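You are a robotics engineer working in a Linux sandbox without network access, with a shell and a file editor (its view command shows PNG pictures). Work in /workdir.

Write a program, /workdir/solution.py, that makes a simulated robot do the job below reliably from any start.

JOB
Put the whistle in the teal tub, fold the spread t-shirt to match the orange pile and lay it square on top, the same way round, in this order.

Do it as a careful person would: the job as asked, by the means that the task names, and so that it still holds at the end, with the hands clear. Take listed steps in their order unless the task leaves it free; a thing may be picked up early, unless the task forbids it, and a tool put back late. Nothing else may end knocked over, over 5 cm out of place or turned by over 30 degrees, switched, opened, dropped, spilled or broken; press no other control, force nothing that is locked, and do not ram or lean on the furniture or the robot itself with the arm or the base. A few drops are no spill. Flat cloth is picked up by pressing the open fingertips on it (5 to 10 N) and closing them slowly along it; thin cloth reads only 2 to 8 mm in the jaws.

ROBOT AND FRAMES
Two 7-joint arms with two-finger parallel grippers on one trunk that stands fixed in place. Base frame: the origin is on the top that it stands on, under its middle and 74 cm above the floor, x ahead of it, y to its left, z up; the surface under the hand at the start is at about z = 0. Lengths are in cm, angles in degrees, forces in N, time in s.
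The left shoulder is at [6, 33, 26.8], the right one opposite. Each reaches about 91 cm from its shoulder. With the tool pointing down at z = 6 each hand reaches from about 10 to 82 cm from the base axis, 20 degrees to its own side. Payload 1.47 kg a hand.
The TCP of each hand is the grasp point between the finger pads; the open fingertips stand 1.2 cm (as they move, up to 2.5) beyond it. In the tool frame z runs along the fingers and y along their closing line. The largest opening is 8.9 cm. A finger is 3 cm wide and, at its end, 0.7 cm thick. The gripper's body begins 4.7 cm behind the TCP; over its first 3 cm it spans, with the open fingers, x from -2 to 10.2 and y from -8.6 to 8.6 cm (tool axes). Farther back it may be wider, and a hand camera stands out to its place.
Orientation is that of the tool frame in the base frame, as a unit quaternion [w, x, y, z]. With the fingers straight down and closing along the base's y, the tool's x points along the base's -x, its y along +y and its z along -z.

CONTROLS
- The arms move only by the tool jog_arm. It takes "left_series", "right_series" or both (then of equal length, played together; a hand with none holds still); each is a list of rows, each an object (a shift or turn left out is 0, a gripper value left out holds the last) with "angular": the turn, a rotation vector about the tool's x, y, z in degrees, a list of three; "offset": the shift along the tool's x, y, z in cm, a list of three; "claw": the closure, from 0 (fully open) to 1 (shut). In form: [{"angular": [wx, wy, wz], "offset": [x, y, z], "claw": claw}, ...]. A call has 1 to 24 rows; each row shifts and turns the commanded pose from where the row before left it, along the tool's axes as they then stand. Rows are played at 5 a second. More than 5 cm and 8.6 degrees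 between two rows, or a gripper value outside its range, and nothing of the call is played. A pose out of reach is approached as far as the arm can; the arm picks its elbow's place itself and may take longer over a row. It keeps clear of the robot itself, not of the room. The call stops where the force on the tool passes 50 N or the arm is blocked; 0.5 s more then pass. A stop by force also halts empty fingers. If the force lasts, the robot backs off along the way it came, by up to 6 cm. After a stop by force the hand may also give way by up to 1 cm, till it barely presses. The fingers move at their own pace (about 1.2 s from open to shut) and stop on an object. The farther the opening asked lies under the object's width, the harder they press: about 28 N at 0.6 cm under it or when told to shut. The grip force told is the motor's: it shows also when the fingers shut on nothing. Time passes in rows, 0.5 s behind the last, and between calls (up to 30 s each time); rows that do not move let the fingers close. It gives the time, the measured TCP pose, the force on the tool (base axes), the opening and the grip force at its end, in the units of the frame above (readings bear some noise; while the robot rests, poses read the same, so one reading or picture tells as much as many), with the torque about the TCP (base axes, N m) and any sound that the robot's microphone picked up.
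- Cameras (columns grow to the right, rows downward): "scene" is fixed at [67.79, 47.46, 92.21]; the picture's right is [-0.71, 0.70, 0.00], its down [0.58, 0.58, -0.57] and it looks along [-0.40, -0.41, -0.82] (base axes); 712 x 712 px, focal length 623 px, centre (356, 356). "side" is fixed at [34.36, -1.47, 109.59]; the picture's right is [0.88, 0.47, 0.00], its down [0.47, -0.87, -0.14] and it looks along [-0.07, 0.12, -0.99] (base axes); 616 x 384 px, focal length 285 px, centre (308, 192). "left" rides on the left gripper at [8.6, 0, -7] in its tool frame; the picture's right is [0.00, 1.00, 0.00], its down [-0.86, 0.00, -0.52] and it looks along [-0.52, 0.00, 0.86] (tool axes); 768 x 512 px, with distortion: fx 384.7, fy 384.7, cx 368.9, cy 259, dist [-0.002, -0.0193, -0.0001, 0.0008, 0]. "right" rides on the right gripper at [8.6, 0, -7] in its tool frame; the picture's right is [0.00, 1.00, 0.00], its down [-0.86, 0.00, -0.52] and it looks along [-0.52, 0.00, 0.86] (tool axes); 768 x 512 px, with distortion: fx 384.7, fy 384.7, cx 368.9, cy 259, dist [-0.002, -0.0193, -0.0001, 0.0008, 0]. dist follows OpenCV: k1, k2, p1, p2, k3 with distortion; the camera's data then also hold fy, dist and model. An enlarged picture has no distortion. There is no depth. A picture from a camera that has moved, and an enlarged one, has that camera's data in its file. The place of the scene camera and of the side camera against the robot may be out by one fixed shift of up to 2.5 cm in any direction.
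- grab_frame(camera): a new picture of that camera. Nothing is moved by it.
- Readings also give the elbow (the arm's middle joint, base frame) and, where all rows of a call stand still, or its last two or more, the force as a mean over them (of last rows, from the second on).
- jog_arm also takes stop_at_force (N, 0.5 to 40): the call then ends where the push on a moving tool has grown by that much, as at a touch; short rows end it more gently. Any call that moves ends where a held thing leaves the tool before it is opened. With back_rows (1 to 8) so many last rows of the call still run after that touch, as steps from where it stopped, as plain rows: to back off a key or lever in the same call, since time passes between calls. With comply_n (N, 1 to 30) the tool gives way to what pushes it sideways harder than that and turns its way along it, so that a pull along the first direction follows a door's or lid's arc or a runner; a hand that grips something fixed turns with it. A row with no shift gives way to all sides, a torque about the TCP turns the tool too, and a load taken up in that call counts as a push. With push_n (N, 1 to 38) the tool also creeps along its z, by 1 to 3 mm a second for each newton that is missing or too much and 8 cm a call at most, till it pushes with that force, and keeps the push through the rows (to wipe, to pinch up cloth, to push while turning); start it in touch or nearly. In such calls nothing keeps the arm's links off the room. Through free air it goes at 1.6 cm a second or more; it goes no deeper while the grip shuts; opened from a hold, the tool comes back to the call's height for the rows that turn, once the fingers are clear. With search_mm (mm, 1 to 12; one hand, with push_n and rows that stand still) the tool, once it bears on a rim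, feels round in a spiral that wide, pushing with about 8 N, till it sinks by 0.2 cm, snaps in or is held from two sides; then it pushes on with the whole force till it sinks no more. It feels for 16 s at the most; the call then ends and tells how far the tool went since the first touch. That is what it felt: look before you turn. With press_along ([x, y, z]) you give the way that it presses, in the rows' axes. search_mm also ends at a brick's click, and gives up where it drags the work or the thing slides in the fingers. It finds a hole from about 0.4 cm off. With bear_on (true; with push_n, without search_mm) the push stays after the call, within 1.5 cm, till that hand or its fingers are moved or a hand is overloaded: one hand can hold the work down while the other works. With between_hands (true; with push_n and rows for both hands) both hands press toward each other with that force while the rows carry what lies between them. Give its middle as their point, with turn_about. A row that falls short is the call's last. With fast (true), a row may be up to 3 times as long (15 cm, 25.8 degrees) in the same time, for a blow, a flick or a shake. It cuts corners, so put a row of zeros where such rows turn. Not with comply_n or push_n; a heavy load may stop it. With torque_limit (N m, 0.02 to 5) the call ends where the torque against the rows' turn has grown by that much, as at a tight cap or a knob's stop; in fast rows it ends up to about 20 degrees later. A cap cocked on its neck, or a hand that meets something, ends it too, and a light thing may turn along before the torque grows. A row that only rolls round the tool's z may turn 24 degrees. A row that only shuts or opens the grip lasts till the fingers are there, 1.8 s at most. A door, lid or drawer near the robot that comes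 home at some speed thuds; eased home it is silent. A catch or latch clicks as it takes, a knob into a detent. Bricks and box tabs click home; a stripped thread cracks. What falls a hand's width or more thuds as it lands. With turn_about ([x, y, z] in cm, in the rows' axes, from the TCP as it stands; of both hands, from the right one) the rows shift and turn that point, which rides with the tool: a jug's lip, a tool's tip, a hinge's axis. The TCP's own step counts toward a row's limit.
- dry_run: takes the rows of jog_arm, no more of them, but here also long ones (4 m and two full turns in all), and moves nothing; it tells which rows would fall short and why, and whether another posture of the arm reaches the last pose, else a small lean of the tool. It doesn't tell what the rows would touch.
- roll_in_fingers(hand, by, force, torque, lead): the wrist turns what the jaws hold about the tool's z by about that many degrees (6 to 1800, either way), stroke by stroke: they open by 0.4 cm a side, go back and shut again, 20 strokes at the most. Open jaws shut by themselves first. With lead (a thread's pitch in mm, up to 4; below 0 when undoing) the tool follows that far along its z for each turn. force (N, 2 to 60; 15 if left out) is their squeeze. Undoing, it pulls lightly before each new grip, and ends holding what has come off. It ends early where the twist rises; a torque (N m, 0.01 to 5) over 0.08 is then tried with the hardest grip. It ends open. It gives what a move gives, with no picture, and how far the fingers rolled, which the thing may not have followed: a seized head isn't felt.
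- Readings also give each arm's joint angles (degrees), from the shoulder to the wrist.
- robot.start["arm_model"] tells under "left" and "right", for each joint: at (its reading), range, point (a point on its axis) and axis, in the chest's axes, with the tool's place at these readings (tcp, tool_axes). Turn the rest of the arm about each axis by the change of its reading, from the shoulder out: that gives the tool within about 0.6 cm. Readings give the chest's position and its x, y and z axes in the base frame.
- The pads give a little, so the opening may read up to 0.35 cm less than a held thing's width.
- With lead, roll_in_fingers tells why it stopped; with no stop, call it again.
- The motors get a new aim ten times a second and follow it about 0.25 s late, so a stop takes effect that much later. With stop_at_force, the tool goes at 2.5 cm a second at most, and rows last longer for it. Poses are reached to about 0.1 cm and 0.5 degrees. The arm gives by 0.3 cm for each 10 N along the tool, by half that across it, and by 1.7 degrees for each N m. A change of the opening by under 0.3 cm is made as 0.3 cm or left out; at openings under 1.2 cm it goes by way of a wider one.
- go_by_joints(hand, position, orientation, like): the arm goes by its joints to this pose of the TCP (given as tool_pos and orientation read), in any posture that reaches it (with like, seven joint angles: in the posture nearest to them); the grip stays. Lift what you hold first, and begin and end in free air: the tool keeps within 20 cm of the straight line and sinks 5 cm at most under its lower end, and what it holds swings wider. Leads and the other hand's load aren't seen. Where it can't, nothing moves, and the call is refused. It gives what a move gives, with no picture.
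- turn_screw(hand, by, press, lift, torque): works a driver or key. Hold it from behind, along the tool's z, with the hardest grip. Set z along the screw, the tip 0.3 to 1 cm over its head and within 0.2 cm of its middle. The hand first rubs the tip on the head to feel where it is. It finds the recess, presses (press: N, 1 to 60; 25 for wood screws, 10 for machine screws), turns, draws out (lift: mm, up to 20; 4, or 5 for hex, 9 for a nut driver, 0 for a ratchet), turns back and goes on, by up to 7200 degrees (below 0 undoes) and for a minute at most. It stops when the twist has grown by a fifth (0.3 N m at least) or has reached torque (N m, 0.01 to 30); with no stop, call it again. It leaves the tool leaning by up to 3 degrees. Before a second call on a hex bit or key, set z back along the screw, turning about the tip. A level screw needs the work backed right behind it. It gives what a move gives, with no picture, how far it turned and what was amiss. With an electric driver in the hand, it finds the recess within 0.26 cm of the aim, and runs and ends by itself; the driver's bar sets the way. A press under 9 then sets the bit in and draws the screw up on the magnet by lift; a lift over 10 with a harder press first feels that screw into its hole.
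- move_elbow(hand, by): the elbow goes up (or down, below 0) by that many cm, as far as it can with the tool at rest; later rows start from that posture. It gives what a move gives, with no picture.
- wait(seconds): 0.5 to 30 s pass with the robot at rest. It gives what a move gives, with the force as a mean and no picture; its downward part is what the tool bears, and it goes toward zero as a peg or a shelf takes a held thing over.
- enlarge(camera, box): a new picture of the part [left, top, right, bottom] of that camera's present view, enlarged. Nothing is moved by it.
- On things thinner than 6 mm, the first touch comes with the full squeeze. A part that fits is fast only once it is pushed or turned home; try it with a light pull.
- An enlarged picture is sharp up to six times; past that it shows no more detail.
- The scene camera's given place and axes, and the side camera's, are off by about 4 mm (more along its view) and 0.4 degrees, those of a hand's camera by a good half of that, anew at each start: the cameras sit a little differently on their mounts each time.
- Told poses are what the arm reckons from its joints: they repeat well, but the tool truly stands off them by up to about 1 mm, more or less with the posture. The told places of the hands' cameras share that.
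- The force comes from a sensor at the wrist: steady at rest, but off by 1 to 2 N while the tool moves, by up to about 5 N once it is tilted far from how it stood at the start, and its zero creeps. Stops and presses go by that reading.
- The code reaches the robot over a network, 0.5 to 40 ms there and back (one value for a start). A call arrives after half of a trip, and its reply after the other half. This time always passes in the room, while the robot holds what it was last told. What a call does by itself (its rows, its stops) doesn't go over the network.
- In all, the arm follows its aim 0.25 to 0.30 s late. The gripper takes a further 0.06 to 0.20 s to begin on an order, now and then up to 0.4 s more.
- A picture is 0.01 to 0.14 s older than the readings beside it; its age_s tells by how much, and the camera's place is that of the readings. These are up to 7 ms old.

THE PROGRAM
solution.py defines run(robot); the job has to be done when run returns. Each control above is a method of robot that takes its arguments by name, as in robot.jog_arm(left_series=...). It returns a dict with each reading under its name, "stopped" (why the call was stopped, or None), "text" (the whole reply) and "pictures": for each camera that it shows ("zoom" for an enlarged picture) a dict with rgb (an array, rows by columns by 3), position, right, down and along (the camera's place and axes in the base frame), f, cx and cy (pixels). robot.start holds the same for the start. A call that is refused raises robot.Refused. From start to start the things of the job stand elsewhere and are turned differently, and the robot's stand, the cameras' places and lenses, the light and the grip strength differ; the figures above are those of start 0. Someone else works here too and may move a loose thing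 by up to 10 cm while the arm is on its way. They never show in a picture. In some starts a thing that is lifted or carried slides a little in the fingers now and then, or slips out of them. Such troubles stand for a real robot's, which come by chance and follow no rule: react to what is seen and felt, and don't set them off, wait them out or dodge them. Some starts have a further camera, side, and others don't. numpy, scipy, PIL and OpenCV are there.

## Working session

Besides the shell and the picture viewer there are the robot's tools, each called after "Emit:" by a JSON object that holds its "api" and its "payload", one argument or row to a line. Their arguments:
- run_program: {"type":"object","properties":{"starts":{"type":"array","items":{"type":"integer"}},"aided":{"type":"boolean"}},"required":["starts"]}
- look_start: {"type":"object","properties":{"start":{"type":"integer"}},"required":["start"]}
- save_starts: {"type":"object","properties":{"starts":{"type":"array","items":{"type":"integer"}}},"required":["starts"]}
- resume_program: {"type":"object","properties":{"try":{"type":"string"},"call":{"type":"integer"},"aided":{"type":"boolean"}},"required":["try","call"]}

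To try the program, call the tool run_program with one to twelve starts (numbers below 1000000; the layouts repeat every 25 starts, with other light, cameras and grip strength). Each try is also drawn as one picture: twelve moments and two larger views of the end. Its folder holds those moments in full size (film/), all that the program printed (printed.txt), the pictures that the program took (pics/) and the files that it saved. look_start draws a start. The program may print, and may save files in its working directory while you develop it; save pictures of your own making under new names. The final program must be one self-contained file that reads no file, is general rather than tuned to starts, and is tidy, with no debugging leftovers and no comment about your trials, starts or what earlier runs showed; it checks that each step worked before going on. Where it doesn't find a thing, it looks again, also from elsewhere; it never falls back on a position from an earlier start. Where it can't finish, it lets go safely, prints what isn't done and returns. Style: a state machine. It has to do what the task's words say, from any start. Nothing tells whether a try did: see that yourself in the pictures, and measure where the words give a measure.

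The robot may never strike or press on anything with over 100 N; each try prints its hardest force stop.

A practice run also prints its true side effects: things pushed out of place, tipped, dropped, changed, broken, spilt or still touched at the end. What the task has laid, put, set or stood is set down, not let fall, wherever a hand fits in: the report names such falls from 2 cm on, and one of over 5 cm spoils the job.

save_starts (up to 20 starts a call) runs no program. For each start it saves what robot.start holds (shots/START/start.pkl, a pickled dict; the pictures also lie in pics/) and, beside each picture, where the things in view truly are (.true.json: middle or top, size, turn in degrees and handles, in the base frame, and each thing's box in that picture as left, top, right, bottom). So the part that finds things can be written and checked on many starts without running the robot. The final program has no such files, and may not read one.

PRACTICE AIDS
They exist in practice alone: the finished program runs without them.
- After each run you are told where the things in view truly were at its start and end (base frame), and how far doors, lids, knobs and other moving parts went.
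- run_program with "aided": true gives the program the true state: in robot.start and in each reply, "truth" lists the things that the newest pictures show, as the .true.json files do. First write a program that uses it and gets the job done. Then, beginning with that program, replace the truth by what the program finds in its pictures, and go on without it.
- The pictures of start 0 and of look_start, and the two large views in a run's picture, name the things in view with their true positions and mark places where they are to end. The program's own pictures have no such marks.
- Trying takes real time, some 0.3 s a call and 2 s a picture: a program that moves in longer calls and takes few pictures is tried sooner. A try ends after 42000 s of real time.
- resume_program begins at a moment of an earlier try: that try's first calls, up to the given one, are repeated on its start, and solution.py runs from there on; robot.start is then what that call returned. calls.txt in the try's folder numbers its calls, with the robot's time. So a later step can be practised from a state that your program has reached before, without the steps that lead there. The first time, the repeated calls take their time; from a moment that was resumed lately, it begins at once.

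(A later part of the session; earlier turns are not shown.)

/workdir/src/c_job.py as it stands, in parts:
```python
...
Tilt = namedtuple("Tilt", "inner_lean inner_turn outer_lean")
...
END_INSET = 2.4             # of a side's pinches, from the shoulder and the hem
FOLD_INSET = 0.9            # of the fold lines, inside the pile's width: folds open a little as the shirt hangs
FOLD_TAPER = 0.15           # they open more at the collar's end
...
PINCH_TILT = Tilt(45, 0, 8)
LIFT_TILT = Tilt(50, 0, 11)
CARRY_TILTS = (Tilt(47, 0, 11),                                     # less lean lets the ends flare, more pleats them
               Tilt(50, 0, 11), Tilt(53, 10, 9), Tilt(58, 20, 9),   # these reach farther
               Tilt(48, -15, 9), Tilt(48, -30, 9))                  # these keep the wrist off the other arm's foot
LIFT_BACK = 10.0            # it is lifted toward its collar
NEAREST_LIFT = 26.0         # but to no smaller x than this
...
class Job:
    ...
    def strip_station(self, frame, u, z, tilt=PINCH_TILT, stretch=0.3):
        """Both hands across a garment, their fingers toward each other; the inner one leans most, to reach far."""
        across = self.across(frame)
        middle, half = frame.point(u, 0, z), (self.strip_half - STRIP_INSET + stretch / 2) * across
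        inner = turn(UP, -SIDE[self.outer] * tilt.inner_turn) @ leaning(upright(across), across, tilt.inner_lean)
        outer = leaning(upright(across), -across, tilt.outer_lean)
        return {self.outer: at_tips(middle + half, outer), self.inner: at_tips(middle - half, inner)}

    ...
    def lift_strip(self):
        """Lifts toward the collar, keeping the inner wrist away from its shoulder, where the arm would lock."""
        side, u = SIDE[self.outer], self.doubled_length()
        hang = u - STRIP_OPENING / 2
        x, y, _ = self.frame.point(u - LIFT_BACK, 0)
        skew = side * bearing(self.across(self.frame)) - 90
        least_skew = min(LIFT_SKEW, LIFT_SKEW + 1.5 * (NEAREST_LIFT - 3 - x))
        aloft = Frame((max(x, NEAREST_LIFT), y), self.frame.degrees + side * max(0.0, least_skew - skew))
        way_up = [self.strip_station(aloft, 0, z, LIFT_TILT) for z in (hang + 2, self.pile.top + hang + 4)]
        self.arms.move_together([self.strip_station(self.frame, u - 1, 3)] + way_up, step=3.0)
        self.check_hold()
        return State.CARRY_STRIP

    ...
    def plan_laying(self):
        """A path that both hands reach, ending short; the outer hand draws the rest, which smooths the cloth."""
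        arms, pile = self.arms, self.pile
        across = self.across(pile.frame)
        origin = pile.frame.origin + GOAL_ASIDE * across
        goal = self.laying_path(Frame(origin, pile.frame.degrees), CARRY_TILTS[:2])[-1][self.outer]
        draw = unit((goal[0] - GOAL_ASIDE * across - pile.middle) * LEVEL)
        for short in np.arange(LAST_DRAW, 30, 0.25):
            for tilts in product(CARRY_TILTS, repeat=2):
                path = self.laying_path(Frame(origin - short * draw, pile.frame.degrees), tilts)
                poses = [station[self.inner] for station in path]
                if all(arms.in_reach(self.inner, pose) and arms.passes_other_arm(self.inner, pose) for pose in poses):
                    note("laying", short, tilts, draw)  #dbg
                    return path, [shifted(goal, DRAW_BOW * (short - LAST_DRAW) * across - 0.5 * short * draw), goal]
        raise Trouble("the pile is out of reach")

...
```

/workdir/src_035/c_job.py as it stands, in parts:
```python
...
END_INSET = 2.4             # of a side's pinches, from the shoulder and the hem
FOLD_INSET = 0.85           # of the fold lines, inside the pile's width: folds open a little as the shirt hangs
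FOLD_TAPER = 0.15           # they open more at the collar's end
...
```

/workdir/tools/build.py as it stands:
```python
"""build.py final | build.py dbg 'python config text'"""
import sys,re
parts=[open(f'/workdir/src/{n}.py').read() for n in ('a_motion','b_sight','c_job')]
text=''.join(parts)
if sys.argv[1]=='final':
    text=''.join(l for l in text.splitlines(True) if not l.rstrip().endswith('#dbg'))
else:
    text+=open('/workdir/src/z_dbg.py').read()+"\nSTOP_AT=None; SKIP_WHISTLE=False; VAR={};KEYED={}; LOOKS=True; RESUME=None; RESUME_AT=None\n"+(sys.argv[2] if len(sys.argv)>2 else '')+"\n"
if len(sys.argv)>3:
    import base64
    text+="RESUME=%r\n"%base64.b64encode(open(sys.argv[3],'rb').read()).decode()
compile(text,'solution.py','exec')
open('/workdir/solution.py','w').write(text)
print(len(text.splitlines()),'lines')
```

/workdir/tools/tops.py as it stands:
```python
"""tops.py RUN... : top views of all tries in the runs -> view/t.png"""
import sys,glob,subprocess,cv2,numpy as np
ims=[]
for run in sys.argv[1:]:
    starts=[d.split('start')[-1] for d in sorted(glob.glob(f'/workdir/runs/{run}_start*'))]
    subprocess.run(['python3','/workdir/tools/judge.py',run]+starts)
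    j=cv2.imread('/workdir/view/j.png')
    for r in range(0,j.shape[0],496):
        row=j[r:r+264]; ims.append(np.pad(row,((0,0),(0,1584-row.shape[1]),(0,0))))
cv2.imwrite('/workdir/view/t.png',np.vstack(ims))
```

Emit:
{"api": "run_program", "payload": {
  "starts": [850,852,857,860,863,866,867,868,872,873,874,891]
}}

```text
start 850: the program ran to its end; ended at 141 s after 94 calls; force stops 0; side effects: none; picture: runs/041_start850/film.png
truly, at the start (base frame, cm): whistle middle [51.2, -26.1, 0.9], turned -80.0 degrees; teal tub top [22.6, 46.7, 0.4], turned 73.0 degrees; orange t-shirt middle [31.9, 0.7, 0.2], its own corners (two of the hem, then the upper outer ends) [[60.1, -13.8, 0.2], [55.1, 22.3, 0.3], [15.6, 26.1, 0.3], [23.1, -28.2, 0.3]], the middle of its top edge [9.7, -2.4, 0.2], 100% lying open; folded orange t-shirt middle [45.5, 45.3, 3.1], turned 91.0 degrees; folded orange t-shirt middle [44.7, 44.8, 1.0], turned 89.0 degrees; teal tub middle [22.6, 46.7, 2.0], turned 73.0 degrees
truly, at the end (base frame, cm): whistle middle [21.7, 45.7, 1.3], turned 67.0 degrees; teal tub top [22.7, 46.7, 0.4], turned 73.0 degrees; orange t-shirt middle [46.3, 45.2, 5.5], its own corners (two of the hem, then the upper outer ends) [[32.8, 38.5, 4.6], [35.8, 55.2, 5.2], [41.9, 39.7, 5.8], [41.6, 49.3, 5.7]], the middle of its top edge [34.4, 43.7, 4.7], 27% lying open; folded orange t-shirt middle [45.5, 45.3, 3.1], turned 91.0 degrees; folded orange t-shirt middle [44.7, 44.8, 1.0], turned 89.0 degrees; teal tub middle [22.7, 46.7, 2.0], turned 73.0 degrees

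start 852: the program ran to its end; ended at 166 s after 118 calls; force stops 0; side effects: none; picture: runs/041_start852/film.png
truly, at the start (base frame, cm): whistle middle [22.9, -32.4, 0.9], turned -12.0 degrees; teal tub top [21.4, 35.6, 0.4], turned 76.0 degrees; orange t-shirt middle [34.1, 0.9, 0.2], its own corners (two of the hem, then the upper outer ends) [[61.3, -15.5, 0.2], [58.7, 20.9, 0.3], [19.5, 27.4, 0.3], [23.3, -27.3, 0.3]], the middle of its top edge [11.7, -0.6, 0.2], 100% lying open; teal tub middle [21.4, 35.6, 2.0], turned 76.0 degrees; folded orange t-shirt middle [45.5, 45.3, 3.1], turned 91.0 degrees; folded orange t-shirt middle [44.7, 44.8, 1.0], turned 89.0 degrees
truly, at the end (base frame, cm): whistle middle [21.0, 35.9, 1.3], turned 80.0 degrees; teal tub top [21.4, 35.6, 0.4], turned 75.0 degrees; orange t-shirt middle [46.2, 46.0, 5.3], its own corners (two of the hem, then the upper outer ends) [[34.1, 39.5, 4.9], [34.7, 50.5, 4.9], [39.8, 41.9, 5.7], [40.9, 46.8, 5.3]], the middle of its top edge [34.5, 46.4, 4.7], 28% lying open; folded orange t-shirt middle [45.6, 45.3, 3.1], turned 91.0 degrees; folded orange t-shirt middle [44.7, 44.8, 1.0], turned 89.0 degrees; teal tub middle [21.4, 35.6, 2.0], turned 75.0 degrees

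start 857: the program ran to its end; ended at 145 s after 93 calls; force stops 0; side effects: none; picture: runs/041_start857/film.png
truly, at the start (base frame, cm): whistle middle [39.6, -29.4, 0.9], turned -129.0 degrees; teal tub top [19.0, 48.1, 0.4], turned 108.0 degrees; orange t-shirt middle [32.6, 6.3, 0.2], its own corners (two of the hem, then the upper outer ends) [[60.1, -9.5, 0.2], [56.8, 26.8, 0.3], [17.5, 32.5, 0.3], [22.5, -22.2, 0.3]], the middle of its top edge [10.3, 4.3, 0.2], 100% lying open; folded orange t-shirt middle [45.5, 55.3, 3.1], turned 91.0 degrees; folded orange t-shirt middle [44.7, 54.8, 1.0], turned 89.0 degrees; teal tub middle [19.0, 48.1, 2.0], turned 108.0 degrees
truly, at the end (base frame, cm): whistle middle [18.6, 48.8, 1.3], turned -106.0 degrees; teal tub top [19.0, 48.1, 0.4], turned 108.0 degrees; orange t-shirt middle [46.2, 55.5, 5.4], its own corners (two of the hem, then the upper outer ends) [[33.3, 47.0, 5.5], [35.2, 59.4, 5.1], [39.7, 51.6, 5.3], [42.3, 52.7, 5.4]], the middle of its top edge [34.4, 54.9, 5.3], 27% lying open; folded orange t-shirt middle [45.6, 55.3, 3.1], turned 91.0 degrees; folded orange t-shirt middle [44.7, 54.8, 1.0], turned 89.0 degrees; teal tub middle [19.0, 48.1, 2.0], turned 108.0 degrees

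start 860: the program ran to its end; ended at 141 s after 96 calls; force stops 0; side effects: none; picture: runs/041_start860/film.png
truly, at the start (base frame, cm): whistle middle [41.6, -30.4, 0.9], turned 39.0 degrees; teal tub top [25.0, 38.5, 0.4], turned 89.0 degrees; orange t-shirt middle [33.1, -4.4, 0.2], its own corners (two of the hem, then the upper outer ends) [[59.2, -22.5, 0.2], [59.0, 14.0, 0.3], [20.3, 23.0, 0.3], [20.6, -31.9, 0.3]], the middle of its top edge [10.7, -4.5, 0.2], 100% lying open; folded orange t-shirt middle [45.5, 45.3, 3.1], turned 91.0 degrees; teal tub middle [25.0, 38.5, 2.0], turned 89.0 degrees; folded orange t-shirt middle [44.7, 44.8, 1.0], turned 89.0 degrees
truly, at the end (base frame, cm): whistle middle [25.2, 39.0, 1.3], turned -114.0 degrees; teal tub top [25.0, 38.5, 0.4], turned 89.0 degrees; orange t-shirt middle [45.8, 45.8, 5.6], its own corners (two of the hem, then the upper outer ends) [[33.5, 42.4, 5.0], [34.5, 49.4, 4.8], [40.9, 46.8, 5.8], [41.6, 50.6, 6.9]], the middle of its top edge [34.2, 44.9, 4.9], 26% lying open; folded orange t-shirt middle [45.6, 45.3, 3.1], turned 91.0 degrees; folded orange t-shirt middle [44.7, 44.8, 1.0], turned 89.0 degrees; teal tub middle [25.0, 38.5, 2.0], turned 89.0 degrees

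start 863: the program ran to its end; ended at 161 s after 113 calls; force stops 0; side effects: none; picture: runs/041_start863/film.png
truly, at the start (base frame, cm): whistle middle [36.5, -38.6, 0.9], turned -19.0 degrees; teal tub top [22.0, 32.2, 0.4], turned 85.0 degrees; orange t-shirt middle [35.4, -7.3, 0.2], its own corners (two of the hem, then the upper outer ends) [[61.9, -24.8, 0.2], [60.8, 11.7, 0.3], [21.9, 19.7, 0.3], [23.5, -35.1, 0.3]], the middle of its top edge [13.0, -8.0, 0.2], 100% lying open; folded orange t-shirt middle [45.5, 35.3, 3.1], turned 91.0 degrees; folded orange t-shirt middle [44.7, 34.8, 1.0], turned 89.0 degrees; teal tub middle [22.0, 32.2, 2.0], turned 85.0 degrees
truly, at the end (base frame, cm): whistle middle [20.2, 32.2, 1.3], turned -82.0 degrees; teal tub top [21.6, 32.2, 0.4], turned 84.0 degrees; orange t-shirt middle [46.2, 35.8, 5.3], its own corners (two of the hem, then the upper outer ends) [[33.9, 32.7, 5.2], [34.8, 45.1, 4.8], [40.8, 31.7, 5.1], [42.1, 39.5, 5.4]], the middle of its top edge [34.3, 34.9, 5.0], 28% lying open; folded orange t-shirt middle [45.5, 35.3, 3.1], turned 91.0 degrees; folded orange t-shirt middle [44.7, 34.8, 1.0], turned 89.0 degrees; teal tub middle [21.6, 32.2, 2.0], turned 84.0 degrees

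start 866: the program ran to its end; ended at 155 s after 106 calls; force stops 0; side effects: none; picture: runs/041_start866/film.png
truly, at the start (base frame, cm): whistle middle [37.8, 27.3, 0.9], turned -135.0 degrees; teal tub top [39.6, -58.1, 0.4], turned -77.0 degrees; orange t-shirt middle [31.4, -6.7, 0.2], its own corners (two of the hem, then the upper outer ends) [[5.2, 11.1, 0.2], [5.7, -25.3, 0.3], [44.5, -33.9, 0.3], [43.7, 21.0, 0.3]], the middle of its top edge [53.8, -6.3, 0.2], 100% lying open; teal tub middle [39.6, -58.1, 2.0], turned -77.0 degrees; folded orange t-shirt middle [14.5, -55.3, 3.1], turned -89.0 degrees; folded orange t-shirt middle [15.3, -54.8, 1.0], turned -91.0 degrees
truly, at the end (base frame, cm): whistle middle [40.1, -58.6, 1.3], turned 116.0 degrees; teal tub top [39.6, -58.1, 0.4], turned -77.0 degrees; orange t-shirt middle [14.4, -56.4, 5.3], its own corners (two of the hem, then the upper outer ends) [[25.6, -49.2, 4.9], [25.0, -62.9, 5.1], [21.5, -54.4, 5.8], [19.9, -53.1, 4.9]], the middle of its top edge [26.5, -56.9, 5.1], 29% lying open; folded orange t-shirt middle [14.5, -55.3, 3.1], turned -89.0 degrees; folded orange t-shirt middle [15.3, -54.8, 1.0], turned -91.0 degrees

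start 867: the program ran to its end; ended at 138 s after 95 calls; force stops 0; side effects: none; picture: runs/041_start867/film.png
truly, at the start (base frame, cm): whistle middle [43.6, -24.4, 0.9], turned 88.0 degrees; teal tub top [13.8, 46.8, 0.4], turned 117.0 degrees; orange t-shirt middle [31.9, 7.0, 0.2], its own corners (two of the hem, then the upper outer ends) [[54.4, -15.3, 0.2], [60.6, 20.6, 0.3], [24.0, 36.2, 0.3], [14.8, -17.9, 0.3]], the middle of its top edge [9.8, 10.8, 0.2], 100% lying open; folded orange t-shirt middle [45.5, 55.3, 3.1], turned 91.0 degrees; folded orange t-shirt middle [44.7, 54.8, 1.0], turned 89.0 degrees; teal tub middle [13.8, 46.8, 2.0], turned 117.0 degrees
truly, at the end (base frame, cm): whistle middle [12.9, 46.5, 1.3], turned -51.0 degrees; teal tub top [13.8, 47.0, 0.4], turned 117.0 degrees; orange t-shirt middle [46.0, 55.9, 5.4], its own corners (two of the hem, then the upper outer ends) [[33.9, 49.2, 5.2], [35.7, 57.9, 5.6], [41.7, 51.0, 5.5], [40.8, 54.3, 4.6]], the middle of its top edge [33.8, 56.7, 4.6], 27% lying open; folded orange t-shirt middle [45.6, 55.3, 3.1], turned 91.0 degrees; folded orange t-shirt middle [44.7, 54.8, 1.0], turned 89.0 degrees; teal tub middle [13.8, 47.0, 2.0], turned 117.0 degrees

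start 868: the program ran to its end; ended at 132 s after 93 calls; force stops 0; side effects: none; picture: runs/041_start868/film.png
truly, at the start (base frame, cm): whistle middle [32.4, -18.5, 0.9], turned -122.0 degrees; teal tub top [15.7, 46.0, 0.4], turned 105.0 degrees; orange t-shirt middle [35.1, 9.0, 0.2], its own corners (two of the hem, then the upper outer ends) [[62.8, -6.5, 0.2], [59.1, 29.8, 0.3], [19.7, 35.0, 0.3], [25.3, -19.6, 0.3]], the middle of its top edge [12.8, 6.7, 0.2], 100% lying open; folded orange t-shirt middle [45.5, 55.3, 3.1], turned 91.0 degrees; folded orange t-shirt middle [44.7, 54.8, 1.0], turned 89.0 degrees; teal tub middle [15.7, 46.0, 2.0], turned 105.0 degrees
truly, at the end (base frame, cm): whistle middle [15.2, 46.2, 1.3], turned 110.0 degrees; teal tub top [15.7, 46.0, 0.4], turned 105.0 degrees; orange t-shirt middle [46.3, 55.2, 5.4], its own corners (two of the hem, then the upper outer ends) [[34.2, 50.0, 5.1], [34.6, 60.4, 5.9], [42.0, 49.8, 5.5], [41.1, 58.1, 5.0]], the middle of its top edge [34.5, 54.9, 4.9], 27% lying open; folded orange t-shirt middle [45.6, 55.3, 3.1], turned 91.0 degrees; folded orange t-shirt middle [44.7, 54.8, 1.0], turned 89.0 degrees; teal tub middle [15.7, 46.0, 2.0], turned 105.0 degrees

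start 872: the program ran to its end; ended at 162 s after 116 calls; force stops 0; side effects: none; picture: runs/041_start872/film.png
truly, at the start (base frame, cm): whistle middle [21.5, -28.8, 0.9], turned -116.0 degrees; teal tub top [21.0, 49.7, 0.4], turned 104.0 degrees; orange t-shirt middle [33.4, 5.7, 0.2], its own corners (two of the hem, then the upper outer ends) [[60.3, -11.2, 0.2], [58.4, 25.3, 0.3], [19.4, 32.5, 0.3], [22.1, -22.3, 0.3]], the middle of its top edge [11.0, 4.6, 0.2], 100% lying open; folded orange t-shirt middle [45.5, 55.3, 3.1], turned 91.0 degrees; folded orange t-shirt middle [44.7, 54.8, 1.0], turned 89.0 degrees; teal tub middle [21.0, 49.7, 2.0], turned 104.0 degrees
truly, at the end (base frame, cm): whistle middle [20.7, 49.8, 1.3], turned 114.0 degrees; teal tub top [21.0, 49.7, 0.4], turned 104.0 degrees; orange t-shirt middle [45.9, 56.2, 5.3], its own corners (two of the hem, then the upper outer ends) [[34.1, 48.2, 5.0], [35.4, 64.6, 5.1], [41.1, 51.9, 5.3], [39.9, 54.7, 4.8]], the middle of its top edge [33.8, 56.9, 4.3], 29% lying open; folded orange t-shirt middle [45.6, 55.3, 3.1], turned 91.0 degrees; folded orange t-shirt middle [44.7, 54.8, 1.0], turned 89.0 degrees; teal tub middle [21.0, 49.7, 2.0], turned 104.0 degrees

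start 873: the program ran to its end; ended at 134 s after 94 calls; force stops 0; side effects: none; picture: runs/041_start873/film.png
truly, at the start (base frame, cm): whistle middle [26.8, -28.4, 0.9], turned -151.0 degrees; teal tub top [18.1, 58.1, 0.4], turned 99.0 degrees; orange t-shirt middle [36.1, 11.1, 0.2], its own corners (two of the hem, then the upper outer ends) [[64.2, -3.8, 0.2], [59.6, 32.4, 0.3], [20.1, 36.7, 0.3], [27.0, -17.7, 0.3]], the middle of its top edge [13.9, 8.3, 0.2], 100% lying open; folded orange t-shirt middle [45.5, 55.3, 3.1], turned 91.0 degrees; folded orange t-shirt middle [44.7, 54.8, 1.0], turned 89.0 degrees; teal tub middle [18.1, 58.1, 2.0], turned 99.0 degrees
truly, at the end (base frame, cm): whistle middle [18.2, 58.8, 1.3], turned -83.0 degrees; teal tub top [18.1, 58.1, 0.4], turned 99.0 degrees; orange t-shirt middle [46.2, 55.5, 5.4], its own corners (two of the hem, then the upper outer ends) [[35.7, 48.6, 5.0], [34.8, 61.8, 5.1], [40.5, 52.8, 5.2], [41.5, 56.9, 4.6]], the middle of its top edge [34.4, 56.3, 4.3], 29% lying open; folded orange t-shirt middle [45.5, 55.3, 3.1], turned 91.0 degrees; folded orange t-shirt middle [44.7, 54.8, 1.0], turned 89.0 degrees; teal tub middle [18.1, 58.1, 2.0], turned 99.0 degrees

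start 874: the program ran to its end; ended at 175 s after 112 calls; force stops 0; side effects: none; picture: runs/041_start874/film.png
truly, at the start (base frame, cm): whistle middle [11.9, -18.5, 0.9], turned -73.0 degrees; teal tub top [13.7, 54.1, 0.4], turned 60.0 degrees; orange t-shirt middle [33.6, 9.0, 0.2], its own corners (two of the hem, then the upper outer ends) [[58.7, -10.3, 0.2], [60.3, 26.1, 0.3], [22.1, 37.0, 0.3], [19.7, -17.8, 0.3]], the middle of its top edge [11.2, 10.0, 0.2], 100% lying open; folded orange t-shirt middle [45.5, 55.3, 3.1], turned 91.0 degrees; folded orange t-shirt middle [44.7, 54.8, 1.0], turned 89.0 degrees; teal tub middle [13.7, 54.1, 2.0], turned 60.0 degrees
truly, at the end (base frame, cm): whistle middle [14.3, 53.8, 1.3], turned 73.0 degrees; teal tub top [13.8, 54.2, 0.4], turned 60.0 degrees; orange t-shirt middle [45.9, 55.3, 5.4], its own corners (two of the hem, then the upper outer ends) [[34.0, 49.4, 4.7], [33.9, 59.9, 4.9], [41.4, 51.3, 5.3], [40.7, 55.3, 4.6]], the middle of its top edge [33.9, 55.7, 4.6], 27% lying open; folded orange t-shirt middle [45.6, 55.3, 3.1], turned 91.0 degrees; folded orange t-shirt middle [44.7, 54.8, 1.0], turned 89.0 degrees; teal tub middle [13.8, 54.2, 2.0], turned 60.0 degrees

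start 891: the program ran to its end; ended at 163 s after 107 calls; force stops 0; side effects: none; picture: runs/041_start891/film.png
truly, at the start (base frame, cm): whistle middle [37.8, 27.3, 0.9], turned -135.0 degrees; teal tub top [39.6, -58.1, 0.4], turned -77.0 degrees; orange t-shirt middle [31.4, -6.7, 0.2], its own corners (two of the hem, then the upper outer ends) [[5.2, 11.1, 0.2], [5.7, -25.3, 0.3], [44.5, -33.9, 0.3], [43.7, 21.0, 0.3]], the middle of its top edge [53.8, -6.3, 0.2], 100% lying open; teal tub middle [39.6, -58.1, 2.0], turned -77.0 degrees; folded orange t-shirt middle [14.5, -55.3, 3.1], turned -89.0 degrees; folded orange t-shirt middle [15.3, -54.8, 1.0], turned -91.0 degrees
truly, at the end (base frame, cm): whistle middle [40.5, -58.3, 1.3], turned 129.0 degrees; teal tub top [39.6, -58.1, 0.4], turned -77.0 degrees; orange t-shirt middle [13.9, -55.6, 5.4], its own corners (two of the hem, then the upper outer ends) [[25.1, -48.6, 5.1], [25.0, -60.7, 4.9], [18.3, -51.7, 5.4], [18.7, -53.6, 4.7]], the middle of its top edge [26.3, -56.3, 4.2], 28% lying open; folded orange t-shirt middle [14.5, -55.3, 3.1], turned -89.0 degrees; folded orange t-shirt middle [15.3, -54.8, 1.0], turned -91.0 degrees
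```

```bash
cd /workdir; python3 tools/meas.py 041; python3 tools/tops.py 041
```

```text
850 max 22.9 mid 21.3 fold 19.6 len 25.6 | in 0.8 out 0.7 near 0.4 far 0.8 |  
852 max 23.5 mid 21.9 fold 19.6 len 25.5 | in 0.1 out 1.8 near 0.5 far 0.7 |  
857 max 22.2 mid 20.4 fold 19.2 len 25.2 | in 0.1 out 0.6 near 0.3 far 0.5 |  
860 max 21.0 mid 20.2 fold 20.1 len 25.7 | in -0.5 out 0.1 near 1.3 far -0.0 |  
863 max 23.2 mid 21.7 fold 19.9 len 25.2 | in 0.8 out 0.9 near 0.7 far 0.1 |  
866 max 23.7 mid 21.7 fold 19.6 len 25.3 | in 0.1 out 2.1 near 1.0 far -0.1 |  
867 max 22.1 mid 20.6 fold 19.3 len 25.8 | in 0.1 out 0.5 near 1.0 far 0.5 |  
868 max 22.6 mid 21.8 fold 19.7 len 25.8 | in 1.5 out -0.4 near 1.3 far 0.1 |  
872 max 21.9 mid 17.9 fold 19.9 len 25.0 | in -1.3 out 1.7 near 0.7 far -0.0 |  
873 max 23.1 mid 22.1 fold 19.9 len 25.9 | in 1.1 out 0.5 near 0.9 far 0.6 |  
874 max 21.8 mid 20.5 fold 19.0 len 25.4 | in 0.5 out -0.3 near 1.1 far -0.1 |  
891 max 22.1 mid 21.2 fold 20.2 len 25.5 | in 0.5 out 0.1 near 1.0 far 0.1 |  
041 mean [22.51 20.94 19.68 25.48  0.33  0.69  0.84  0.24] max [23.7 22.1 20.2 25.9  1.5  2.1  1.3  0.8]
```

```bash
cd /workdir; cmp solution.py final_041.py && echo same
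```

```text
same
```

View /workdir/view/t.png

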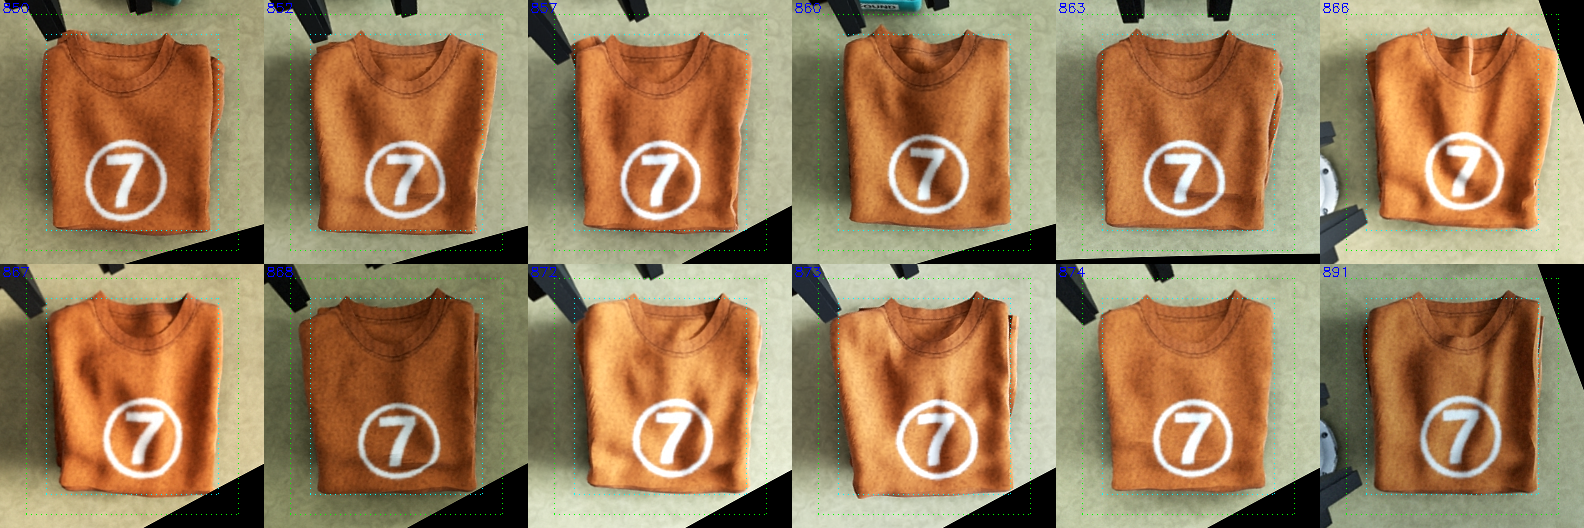

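```bash
cd /workdir && cp -r src src_041 && python3 - <<'E'
p='src/c_job.py'; s=open(p).read()
old=s[s.index("LIFT_TILT = Tilt(50, 0, 11)"):s.index("LIFT_BACK = 10.0")]
new='''CARRY_TILT = Tilt(50, 0, 14)                            # the added lean keeps the hanging ends narrow
TURNED_TILTS = (Tilt(48, 0, 12),                        # less of it, as a turning hand gathers the cloth too
                Tilt(53, 10, 9), Tilt(58, 20, 9),       # these reach farther
                Tilt(48, -15, 9), Tilt(48, -30, 9))     # these keep the wrist off the other arm's foot
LAYING_TILTS = [(CARRY_TILT, CARRY_TILT), *product(TURNED_TILTS, repeat=2)]     # at the first and the last station
'''
s=s.replace(old,new)
s=s.replace("self.strip_station(aloft, 0, z, LIFT_TILT)","self.strip_station(aloft, 0, z, CARRY_TILT)")
s=s.replace("pile.frame.degrees), CARRY_TILTS[:2])[-1]","pile.frame.degrees), LAYING_TILTS[0])[-1]")
s=s.replace("for tilts in product(CARRY_TILTS, repeat=2):","for tilts in LAYING_TILTS:")
s=s.replace("FOLD_INSET = 0.9  ","FOLD_INSET = 0.85 ")
assert "CARRY_TILTS" not in s
open(p,'w').write(s)
E
python3 tools/build.py dbg '' && python3 tools/laytest.py 2>&1 | sed 's/inner_lean=//g; s/inner_turn=//g; s/outer_lean=//g' | awk '{$5=$6=$7=$8=$9=""; print}' | cut -c1-130; cat src/b_sight.py | sed -n 1,260p
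```

```text
1394 lines
0 pile [45.5, 45.3]      short 6.0 (Tilt(50, 0, 14), Tilt(50, 0, 14)) clear 1.7 lying 0.0
1 pile [45.5, 35.3]      short 6.0 (Tilt(50, 0, 14), Tilt(50, 0, 14)) clear 2.1 lying 0.0
2 pile [45.5, 45.3]      short 6.0 (Tilt(50, 0, 14), Tilt(50, 0, 14)) clear 2.9 lying 1.2
3 pile [45.5, 40.3]      short 6.0 (Tilt(50, 0, 14), Tilt(50, 0, 14)) clear 4.7 lying 3.7
4 pile [45.5, 45.3]      short 6.0 (Tilt(50, 0, 14), Tilt(50, 0, 14)) clear 5.1 lying 4.2
5 pile [45.5, 45.3]      short 6.0 (Tilt(50, 0, 14), Tilt(50, 0, 14)) clear 7.8 lying 7.9
6 pile [45.5, 45.3]      short 6.0 (Tilt(50, 0, 14), Tilt(50, 0, 14)) clear 4.1 lying 2.9
7 pile [45.5, 55.3]      short 10.0 (Tilt(48, 0, 12), Tilt(58, 20, 9)) clear 1.9 lying 0.0
8 pile [45.5, 35.3]      short 6.0 (Tilt(50, 0, 14), Tilt(50, 0, 14)) clear 3.1 lying 1.5
9 pile [45.5, 45.3]      short 6.0 (Tilt(50, 0, 14), Tilt(50, 0, 14)) clear 3.0 lying 1.2
10 pile [45.5, 45.3]      short 6.0 (Tilt(50, 0, 14), Tilt(50, 0, 14)) clear 1.1 lying 0.0
11 pile [45.5, 45.3]      short 6.0 (Tilt(50, 0, 14), Tilt(50, 0, 14)) clear 3.9 lying 2.5
12 pile [45.5, 45.3]      short 6.0 (Tilt(50, 0, 14), Tilt(50, 0, 14)) clear 4.1 lying 2.9
13 pile [45.5, 35.3]      short 6.0 (Tilt(50, 0, 14), Tilt(50, 0, 14)) clear 3.0 lying 1.2
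14 pile [45.5, 45.3]      short 6.0 (Tilt(50, 0, 14), Tilt(50, 0, 14)) clear 7.3 lying 7.3
15 pile [45.5, 35.3]      short 6.0 (Tilt(50, 0, 14), Tilt(50, 0, 14)) clear 3.0 lying 1.3
16 pile [14.5, -55.3]      short 11.75 (Tilt(53, 10, 9), Tilt(48, -30, 9)) clear 0.0 lying 0.0
17 pile [45.5, 55.3]      short 10.0 (Tilt(48, 0, 12), Tilt(58, 20, 9)) clear 5.1 lying 4.4
18 pile [45.5, 55.3]      short 10.0 (Tilt(48, 0, 12), Tilt(58, 20, 9)) clear 4.4 lying 3.5
19 pile [45.5, 45.3]      short 6.0 (Tilt(50, 0, 14), Tilt(50, 0, 14)) clear 2.4 lying 0.4
20 pile [45.5, 45.3]      short 6.0 (Tilt(50, 0, 14), Tilt(50, 0, 14)) clear 2.3 lying 0.4
21 pile [45.5, 55.3]      short 10.0 (Tilt(48, 0, 12), Tilt(58, 20, 9)) clear 5.2 lying 4.5
22 pile [45.5, 55.3]      short 10.0 (Tilt(48, 0, 12), Tilt(58, 20, 9)) clear 0.7 lying 0.0
23 pile [45.5, 55.3]      short 10.0 (Tilt(48, 0, 12), Tilt(58, 20, 9)) clear 2.9 lying 1.3
24 pile [45.5, 55.3]      short 10.0 (Tilt(48, 0, 12), Tilt(58, 20, 9)) clear 4.9 lying 4.1


# ---------------------------------------------------------------- sight

WHISTLE_HEIGHT = 1.8
TUB_HEIGHT, TUB_WALL = 4.0, 0.45


class View:
    """A picture from a hand's camera, with that hand's own fingers masked out."""

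    def __init__(self, picture, opening):
        self.rgb = np.asarray(picture["rgb"])
        self.position = np.asarray(picture["position"], float)
        self.axes = np.column_stack([picture["right"], picture["down"], picture["along"]]).astype(float)
        self.f = np.array([picture["f"], picture.get("fy", picture["f"])], float)
        self.centre = np.array([picture["cx"], picture["cy"]], float)
        self.dist = np.asarray(picture.get("dist", np.zeros(5)), float)
        self.clear = np.ones(self.rgb.shape[:2], np.uint8)
        gap = max(0.0, 14 * opening - 6)
        finger = np.array([(gap, 32), (32 + 17 * opening, 32), (38 + 19.5 * opening, 78), (54 + 19.5 * opening, 78),
                           (64 + 23 * opening, 135), (82 + 23 * opening, 135), (107 + 22 * opening, 175),
                           (250 + 14 * opening, 254), (gap, 254)])
        for mirror in (1, -1):
            cv2.fillPoly(self.clear, [np.int32(self.centre + finger * [mirror, 1])], 0)

    def pixels(self, points):
        local = (points - self.position) @ self.axes
        depth = np.maximum(local[..., 2], 1e-3)
        x, y = local[..., 0] / depth, local[..., 1] / depth
        k1, k2, p1, p2, k3 = self.dist
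        r2 = np.minimum(x * x + y * y, 3.0)
        gain = 1 + r2 * (k1 + r2 * (k2 + r2 * k3))
        x, y = (x * gain + 2 * p1 * x * y + p2 * (r2 + 2 * x * x),
                y * gain + p1 * (r2 + 2 * y * y) + 2 * p2 * x * y)
        return np.clip(x * self.f[0] + self.centre[0], -9, 9999), np.clip(y * self.f[1] + self.centre[1], -9, 9999)

    def hide(self, points):
        """Masks out what lies between some points, with a margin."""
        hull = cv2.convexHull(np.int32(np.column_stack(self.pixels(points))))
        cv2.fillConvexPoly(self.clear, hull, 0)
        cv2.polylines(self.clear, [hull], True, 0, 44)

    def sample(self, points):
        """The colours seen at a grid of points, and which of them are in sight."""
        column, row = (np.float32(a - 0.5) for a in self.pixels(points))
        colours = cv2.remap(self.rgb, column, row, cv2.INTER_LINEAR, borderMode=cv2.BORDER_REPLICATE)
        seen = cv2.remap(self.clear, column, row, cv2.INTER_NEAREST) > 0
        return cv2.GaussianBlur(colours.astype(np.float32), (0, 0), 0.7), seen


def orangeness(colours):
    return (colours[..., 0] - colours[..., 1]) / (colours.sum(-1) + 25.0)


def tealness(colours):
    return (np.minimum(colours[..., 1], colours[..., 2]) - colours[..., 0]) / (colours.sum(-1) + 12.0)


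class Plan:
    """A top view of a level patch at some height, put together from several pictures."""

    def __init__(self, views, x_range, y_range, z, cell):
        self.cell = cell
        grid = np.meshgrid(np.arange(*x_range, cell), np.arange(*y_range, cell), indexing="ij")
        self.points = WORLD.point(*grid, z)
        self.samples = [view.sample(self.points) for view in views]
        self.sightings = np.sum([seen for _, seen in self.samples], axis=0)
        self.seen = self.sightings > 0

    @classmethod
    def around(cls, views, middle, radius, z, cell):
        x, y = middle[:2]
        return cls(views, (x - radius, x + radius), (y - radius, y + radius), z, cell)

    @classmethod
    def of_table(cls, views, z=0.4, cell=0.2):
        return cls(views, (-3, 67), (-78, 78), z, cell)

    def mean(self, measure):
        total = np.sum([measure(colours) * seen for colours, seen in self.samples], axis=0)
        return total / np.maximum(self.sightings, 1)

    def cloth(self):
        score = self.mean(orangeness)
        if not (score > 0.15).any():
            return score > 0.15
        level = np.median(score[score > 0.15])
        core = ndimage.binary_opening(score > 0.75 * level, iterations=max(1, round(0.6 / self.cell)))
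        core |= ndimage.binary_closing(core, np.ones((3, 3)), iterations=round(1.4 / self.cell))
        rim = ndimage.binary_dilation(core, np.ones((3, 3)), iterations=max(1, round(0.8 / self.cell)))
        return ndimage.binary_fill_holes(rim & (score > 0.48 * level))

    def blobs(self, mask, least):
        """The connected parts of a mask with at least so many square cm, the largest first."""
        labels, _ = ndimage.label(mask)
        areas = np.bincount(labels.ravel())[1:] * self.cell ** 2
        return [labels == k + 1 for k in np.argsort(-areas) if areas[k] >= least]

    def area(self, mask):
        return mask.sum() * self.cell ** 2

    def middle(self, mask):
        return self.points[mask].mean(0) * LEVEL

    def nearest(self, masks, point):
        return min(masks, key=lambda mask: apart(self.middle(mask), point), default=None)


def hull_of(mask):
    filled = np.zeros(mask.shape, np.uint8)
    cv2.fillConvexPoly(filled, cv2.convexHull(np.argwhere(mask)[:, ::-1].astype(np.int32)), 1)
    return filled > 0


class Box:
    """The smallest level rectangle round some points; its frame's u runs the long way."""

    def __init__(self, points):
        middle, (a, b), degrees = cv2.minAreaRect(np.float32(points[:, :2]))
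        self.frame = Frame(middle, degrees if a >= b else degrees + 90)
        self.middle, self.length, self.width = self.frame.origin, max(a, b), min(a, b)

    def holds(self, points, margin=0.0):
        u, v = self.frame.local(points)
        return (np.abs(u) < self.length / 2 + margin) & (np.abs(v) < self.width / 2 + margin)


def locate_tub(views):
    plan = Plan.of_table(views, TUB_HEIGHT / 2, 0.3)
    teal = np.any([seen & (tealness(colours) > 0.1) for colours, seen in plan.samples], axis=0)
    blobs = plan.blobs(ndimage.binary_opening(teal, iterations=2), 25)
    return Box(plan.points[blobs[0]]) if blobs else None


def measure_tub(view, near):
    """The tub's footprint: what its outline covers both at the table's level and at its rim's."""
    covered = True
    for z in (0.0, TUB_HEIGHT):
        plan = Plan.around([view], near, 22, z, 0.1)
        blobs = plan.blobs(ndimage.binary_opening(plan.mean(tealness) > 0.1, iterations=2), 20)
        if not blobs:
            return None
        covered = covered & hull_of(blobs[0])
    return Box(plan.points[covered]) if plan.area(covered) > 30 else None


def black_area_in(view, tub):
    """How many square cm on the tub's floor are dark and much less teal than the rest of it."""
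    plan = Plan.around([view], tub.middle, 8, WHISTLE_HEIGHT, 0.1)
    colours, seen = plan.samples[0]
    colours = cv2.GaussianBlur(colours, (0, 0), 1.5)
    floor = seen & tub.holds(plan.points, -TUB_WALL)
    greyness = (colours[..., 0] + 1) / (colours[..., 1:].min(-1) + 6)
    level = np.median(greyness[floor])
    black = floor & (greyness > level + 0.25 * (1 - level)) & (colours.max(-1) < 130)
    return plan.area(ndimage.binary_opening(black, iterations=3))


class Whistle:
    """A dark shape taken for the whistle: its round barrel, the way its mouthpiece points and its contrast."""

    def __init__(self, plan, mask, contrast):
        self.box = Box(plan.points[mask])
        depth = ndimage.distance_transform_edt(mask) * plan.cell
        self.barrel = plan.middle(depth > 0.85 * depth.max())
        distance = apart(plan.points, self.barrel)
        self.mouth = unit(plan.middle(mask & (distance > 0.7 * distance[mask].max())) - self.barrel)
        self.whole = depth.max() > 0.85 and 4.2 < self.box.length < 7.5
        outside = ndimage.distance_transform_edt(~mask) * plan.cell
        self.contrast = np.percentile(contrast[(0.4 < outside) & (outside < 1.2)], 15)
        self.by_cloth = plan.area((outside < 2.0) & (plan.mean(orangeness) > 0.15)) > 0.5


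def whistles_in(plan):
    """Whistle shapes that stand out all round. They are darker and bluer than the table; its shadows are not bluer."""
    colours, seen = plan.samples[0]
    teal = tealness(colours) > 0.13
    plain = seen & ~teal & (orangeness(colours) < 0.12)
    if not plain.any():
        return []
    red, blue = colours[..., 0], colours[..., 2]
    warmth = np.median((red / (blue + 1))[plain])
    ground = cv2.medianBlur(np.uint8(red), 2 * round(4.5 / plan.cell) + 1)
    shade = np.where(teal, 1.0, np.clip((3 * red - 2 * warmth * blue) / (ground + 1.0), 0, 1))
    cut_off = ndimage.binary_dilation(~seen, border_value=1)

    def darkest_whistle(dark):
        for level in (0.2, 0.3, 0.4, 0.5, 0.6):
            for mask in plan.blobs(ndimage.binary_fill_holes(dark & (shade < level)), 4.0)[:1]:
                if plan.area(mask) > 17 or (mask & cut_off).any():
                    return None
                whistle = Whistle(plan, mask, shade - level)
                if whistle.whole:
                    return whistle
        return None
    blobs = plan.blobs(ndimage.binary_opening(plain & (shade < 0.6) & (red < ground)), 4.0)
    blobs = [blob for blob in blobs if plan.area(blob & (red < 0.75 * ground)) > 2.0]
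    return [whistle for whistle in map(darkest_whistle, blobs) if whistle and whistle.contrast > 0.08]


def line_fit(along, across):
    """A robust line across = offset + slope * along."""
    keep = np.ones(len(along), bool)
    for _ in range(4):
        slope, offset = np.polyfit(along[keep], across[keep], 1)
        error = np.abs(across - offset - slope * along)
        keep = error <= max(0.25, 2.0 * np.median(error))
    return np.array([offset, slope])


class Outline:
    """The outline of a garment, measured in a frame."""
    STEP = 0.4

    def __init__(self, points, frame):
        self.u, self.v = frame.local(points)

    def _edge(self, along, across, sign, low, high):
        stations = np.arange(low, high, self.STEP)
        index = np.round((along - low) / self.STEP).astype(int)
        inside = (index >= 0) & (index < len(stations))
        ends = np.full(len(stations), -np.inf)
        np.maximum.at(ends, index[inside], sign * across[inside])
        found = np.isfinite(ends)
        if found.sum() < max(2, len(stations) // 2):
            raise NotSeen("an edge of the cloth is not where it should be")
        return stations[found], sign * (ends[found] + 0.05)

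    def side(self, sign, low, high):
        return self._edge(self.u, self.v, sign, low, high)

    def end(self, sign, low, high):
        return self._edge(self.v, self.u, sign, low, high)

    def half_width(self, sign, low, high):
        return sign * float(np.median(self.side(sign, low, high)[1]))

    def top(self):
        return float(np.percentile(self.u, 0.03))

    def bottom(self):
        return float(np.median(self.end(1, -6, 6)[1]))

    def middle_line(self, low, high):
        return (line_fit(*self.side(1, low, high)) + line_fit(*self.side(-1, low, high))) / 2


def square_frames(plan, mask):
    """The four frames at the middle of a shape along which most of its outline runs straight."""
    edge = plan.points[mask & ~ndimage.binary_erosion(mask)]

    def sharpness(degrees):
        counts = [np.bincount(((a - a.min()) / 0.2).astype(int)) for a in Frame((0, 0), degrees).local(edge)]
        return sum((ndimage.gaussian_filter1d(c.astype(float), 1.5, mode="constant") ** 2).sum() for c in counts)
    angle = max(np.arange(-45, 45, 0.5), key=sharpness)
    return [Frame(plan.middle(mask), angle + 90 * k) for k in range(4)]


class Shirt:
```

```bash
cd /workdir; python3 tools/build.py dbg "STOP_AT='MEASURE_SHIRT'"
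```

```text
1394 lines
```

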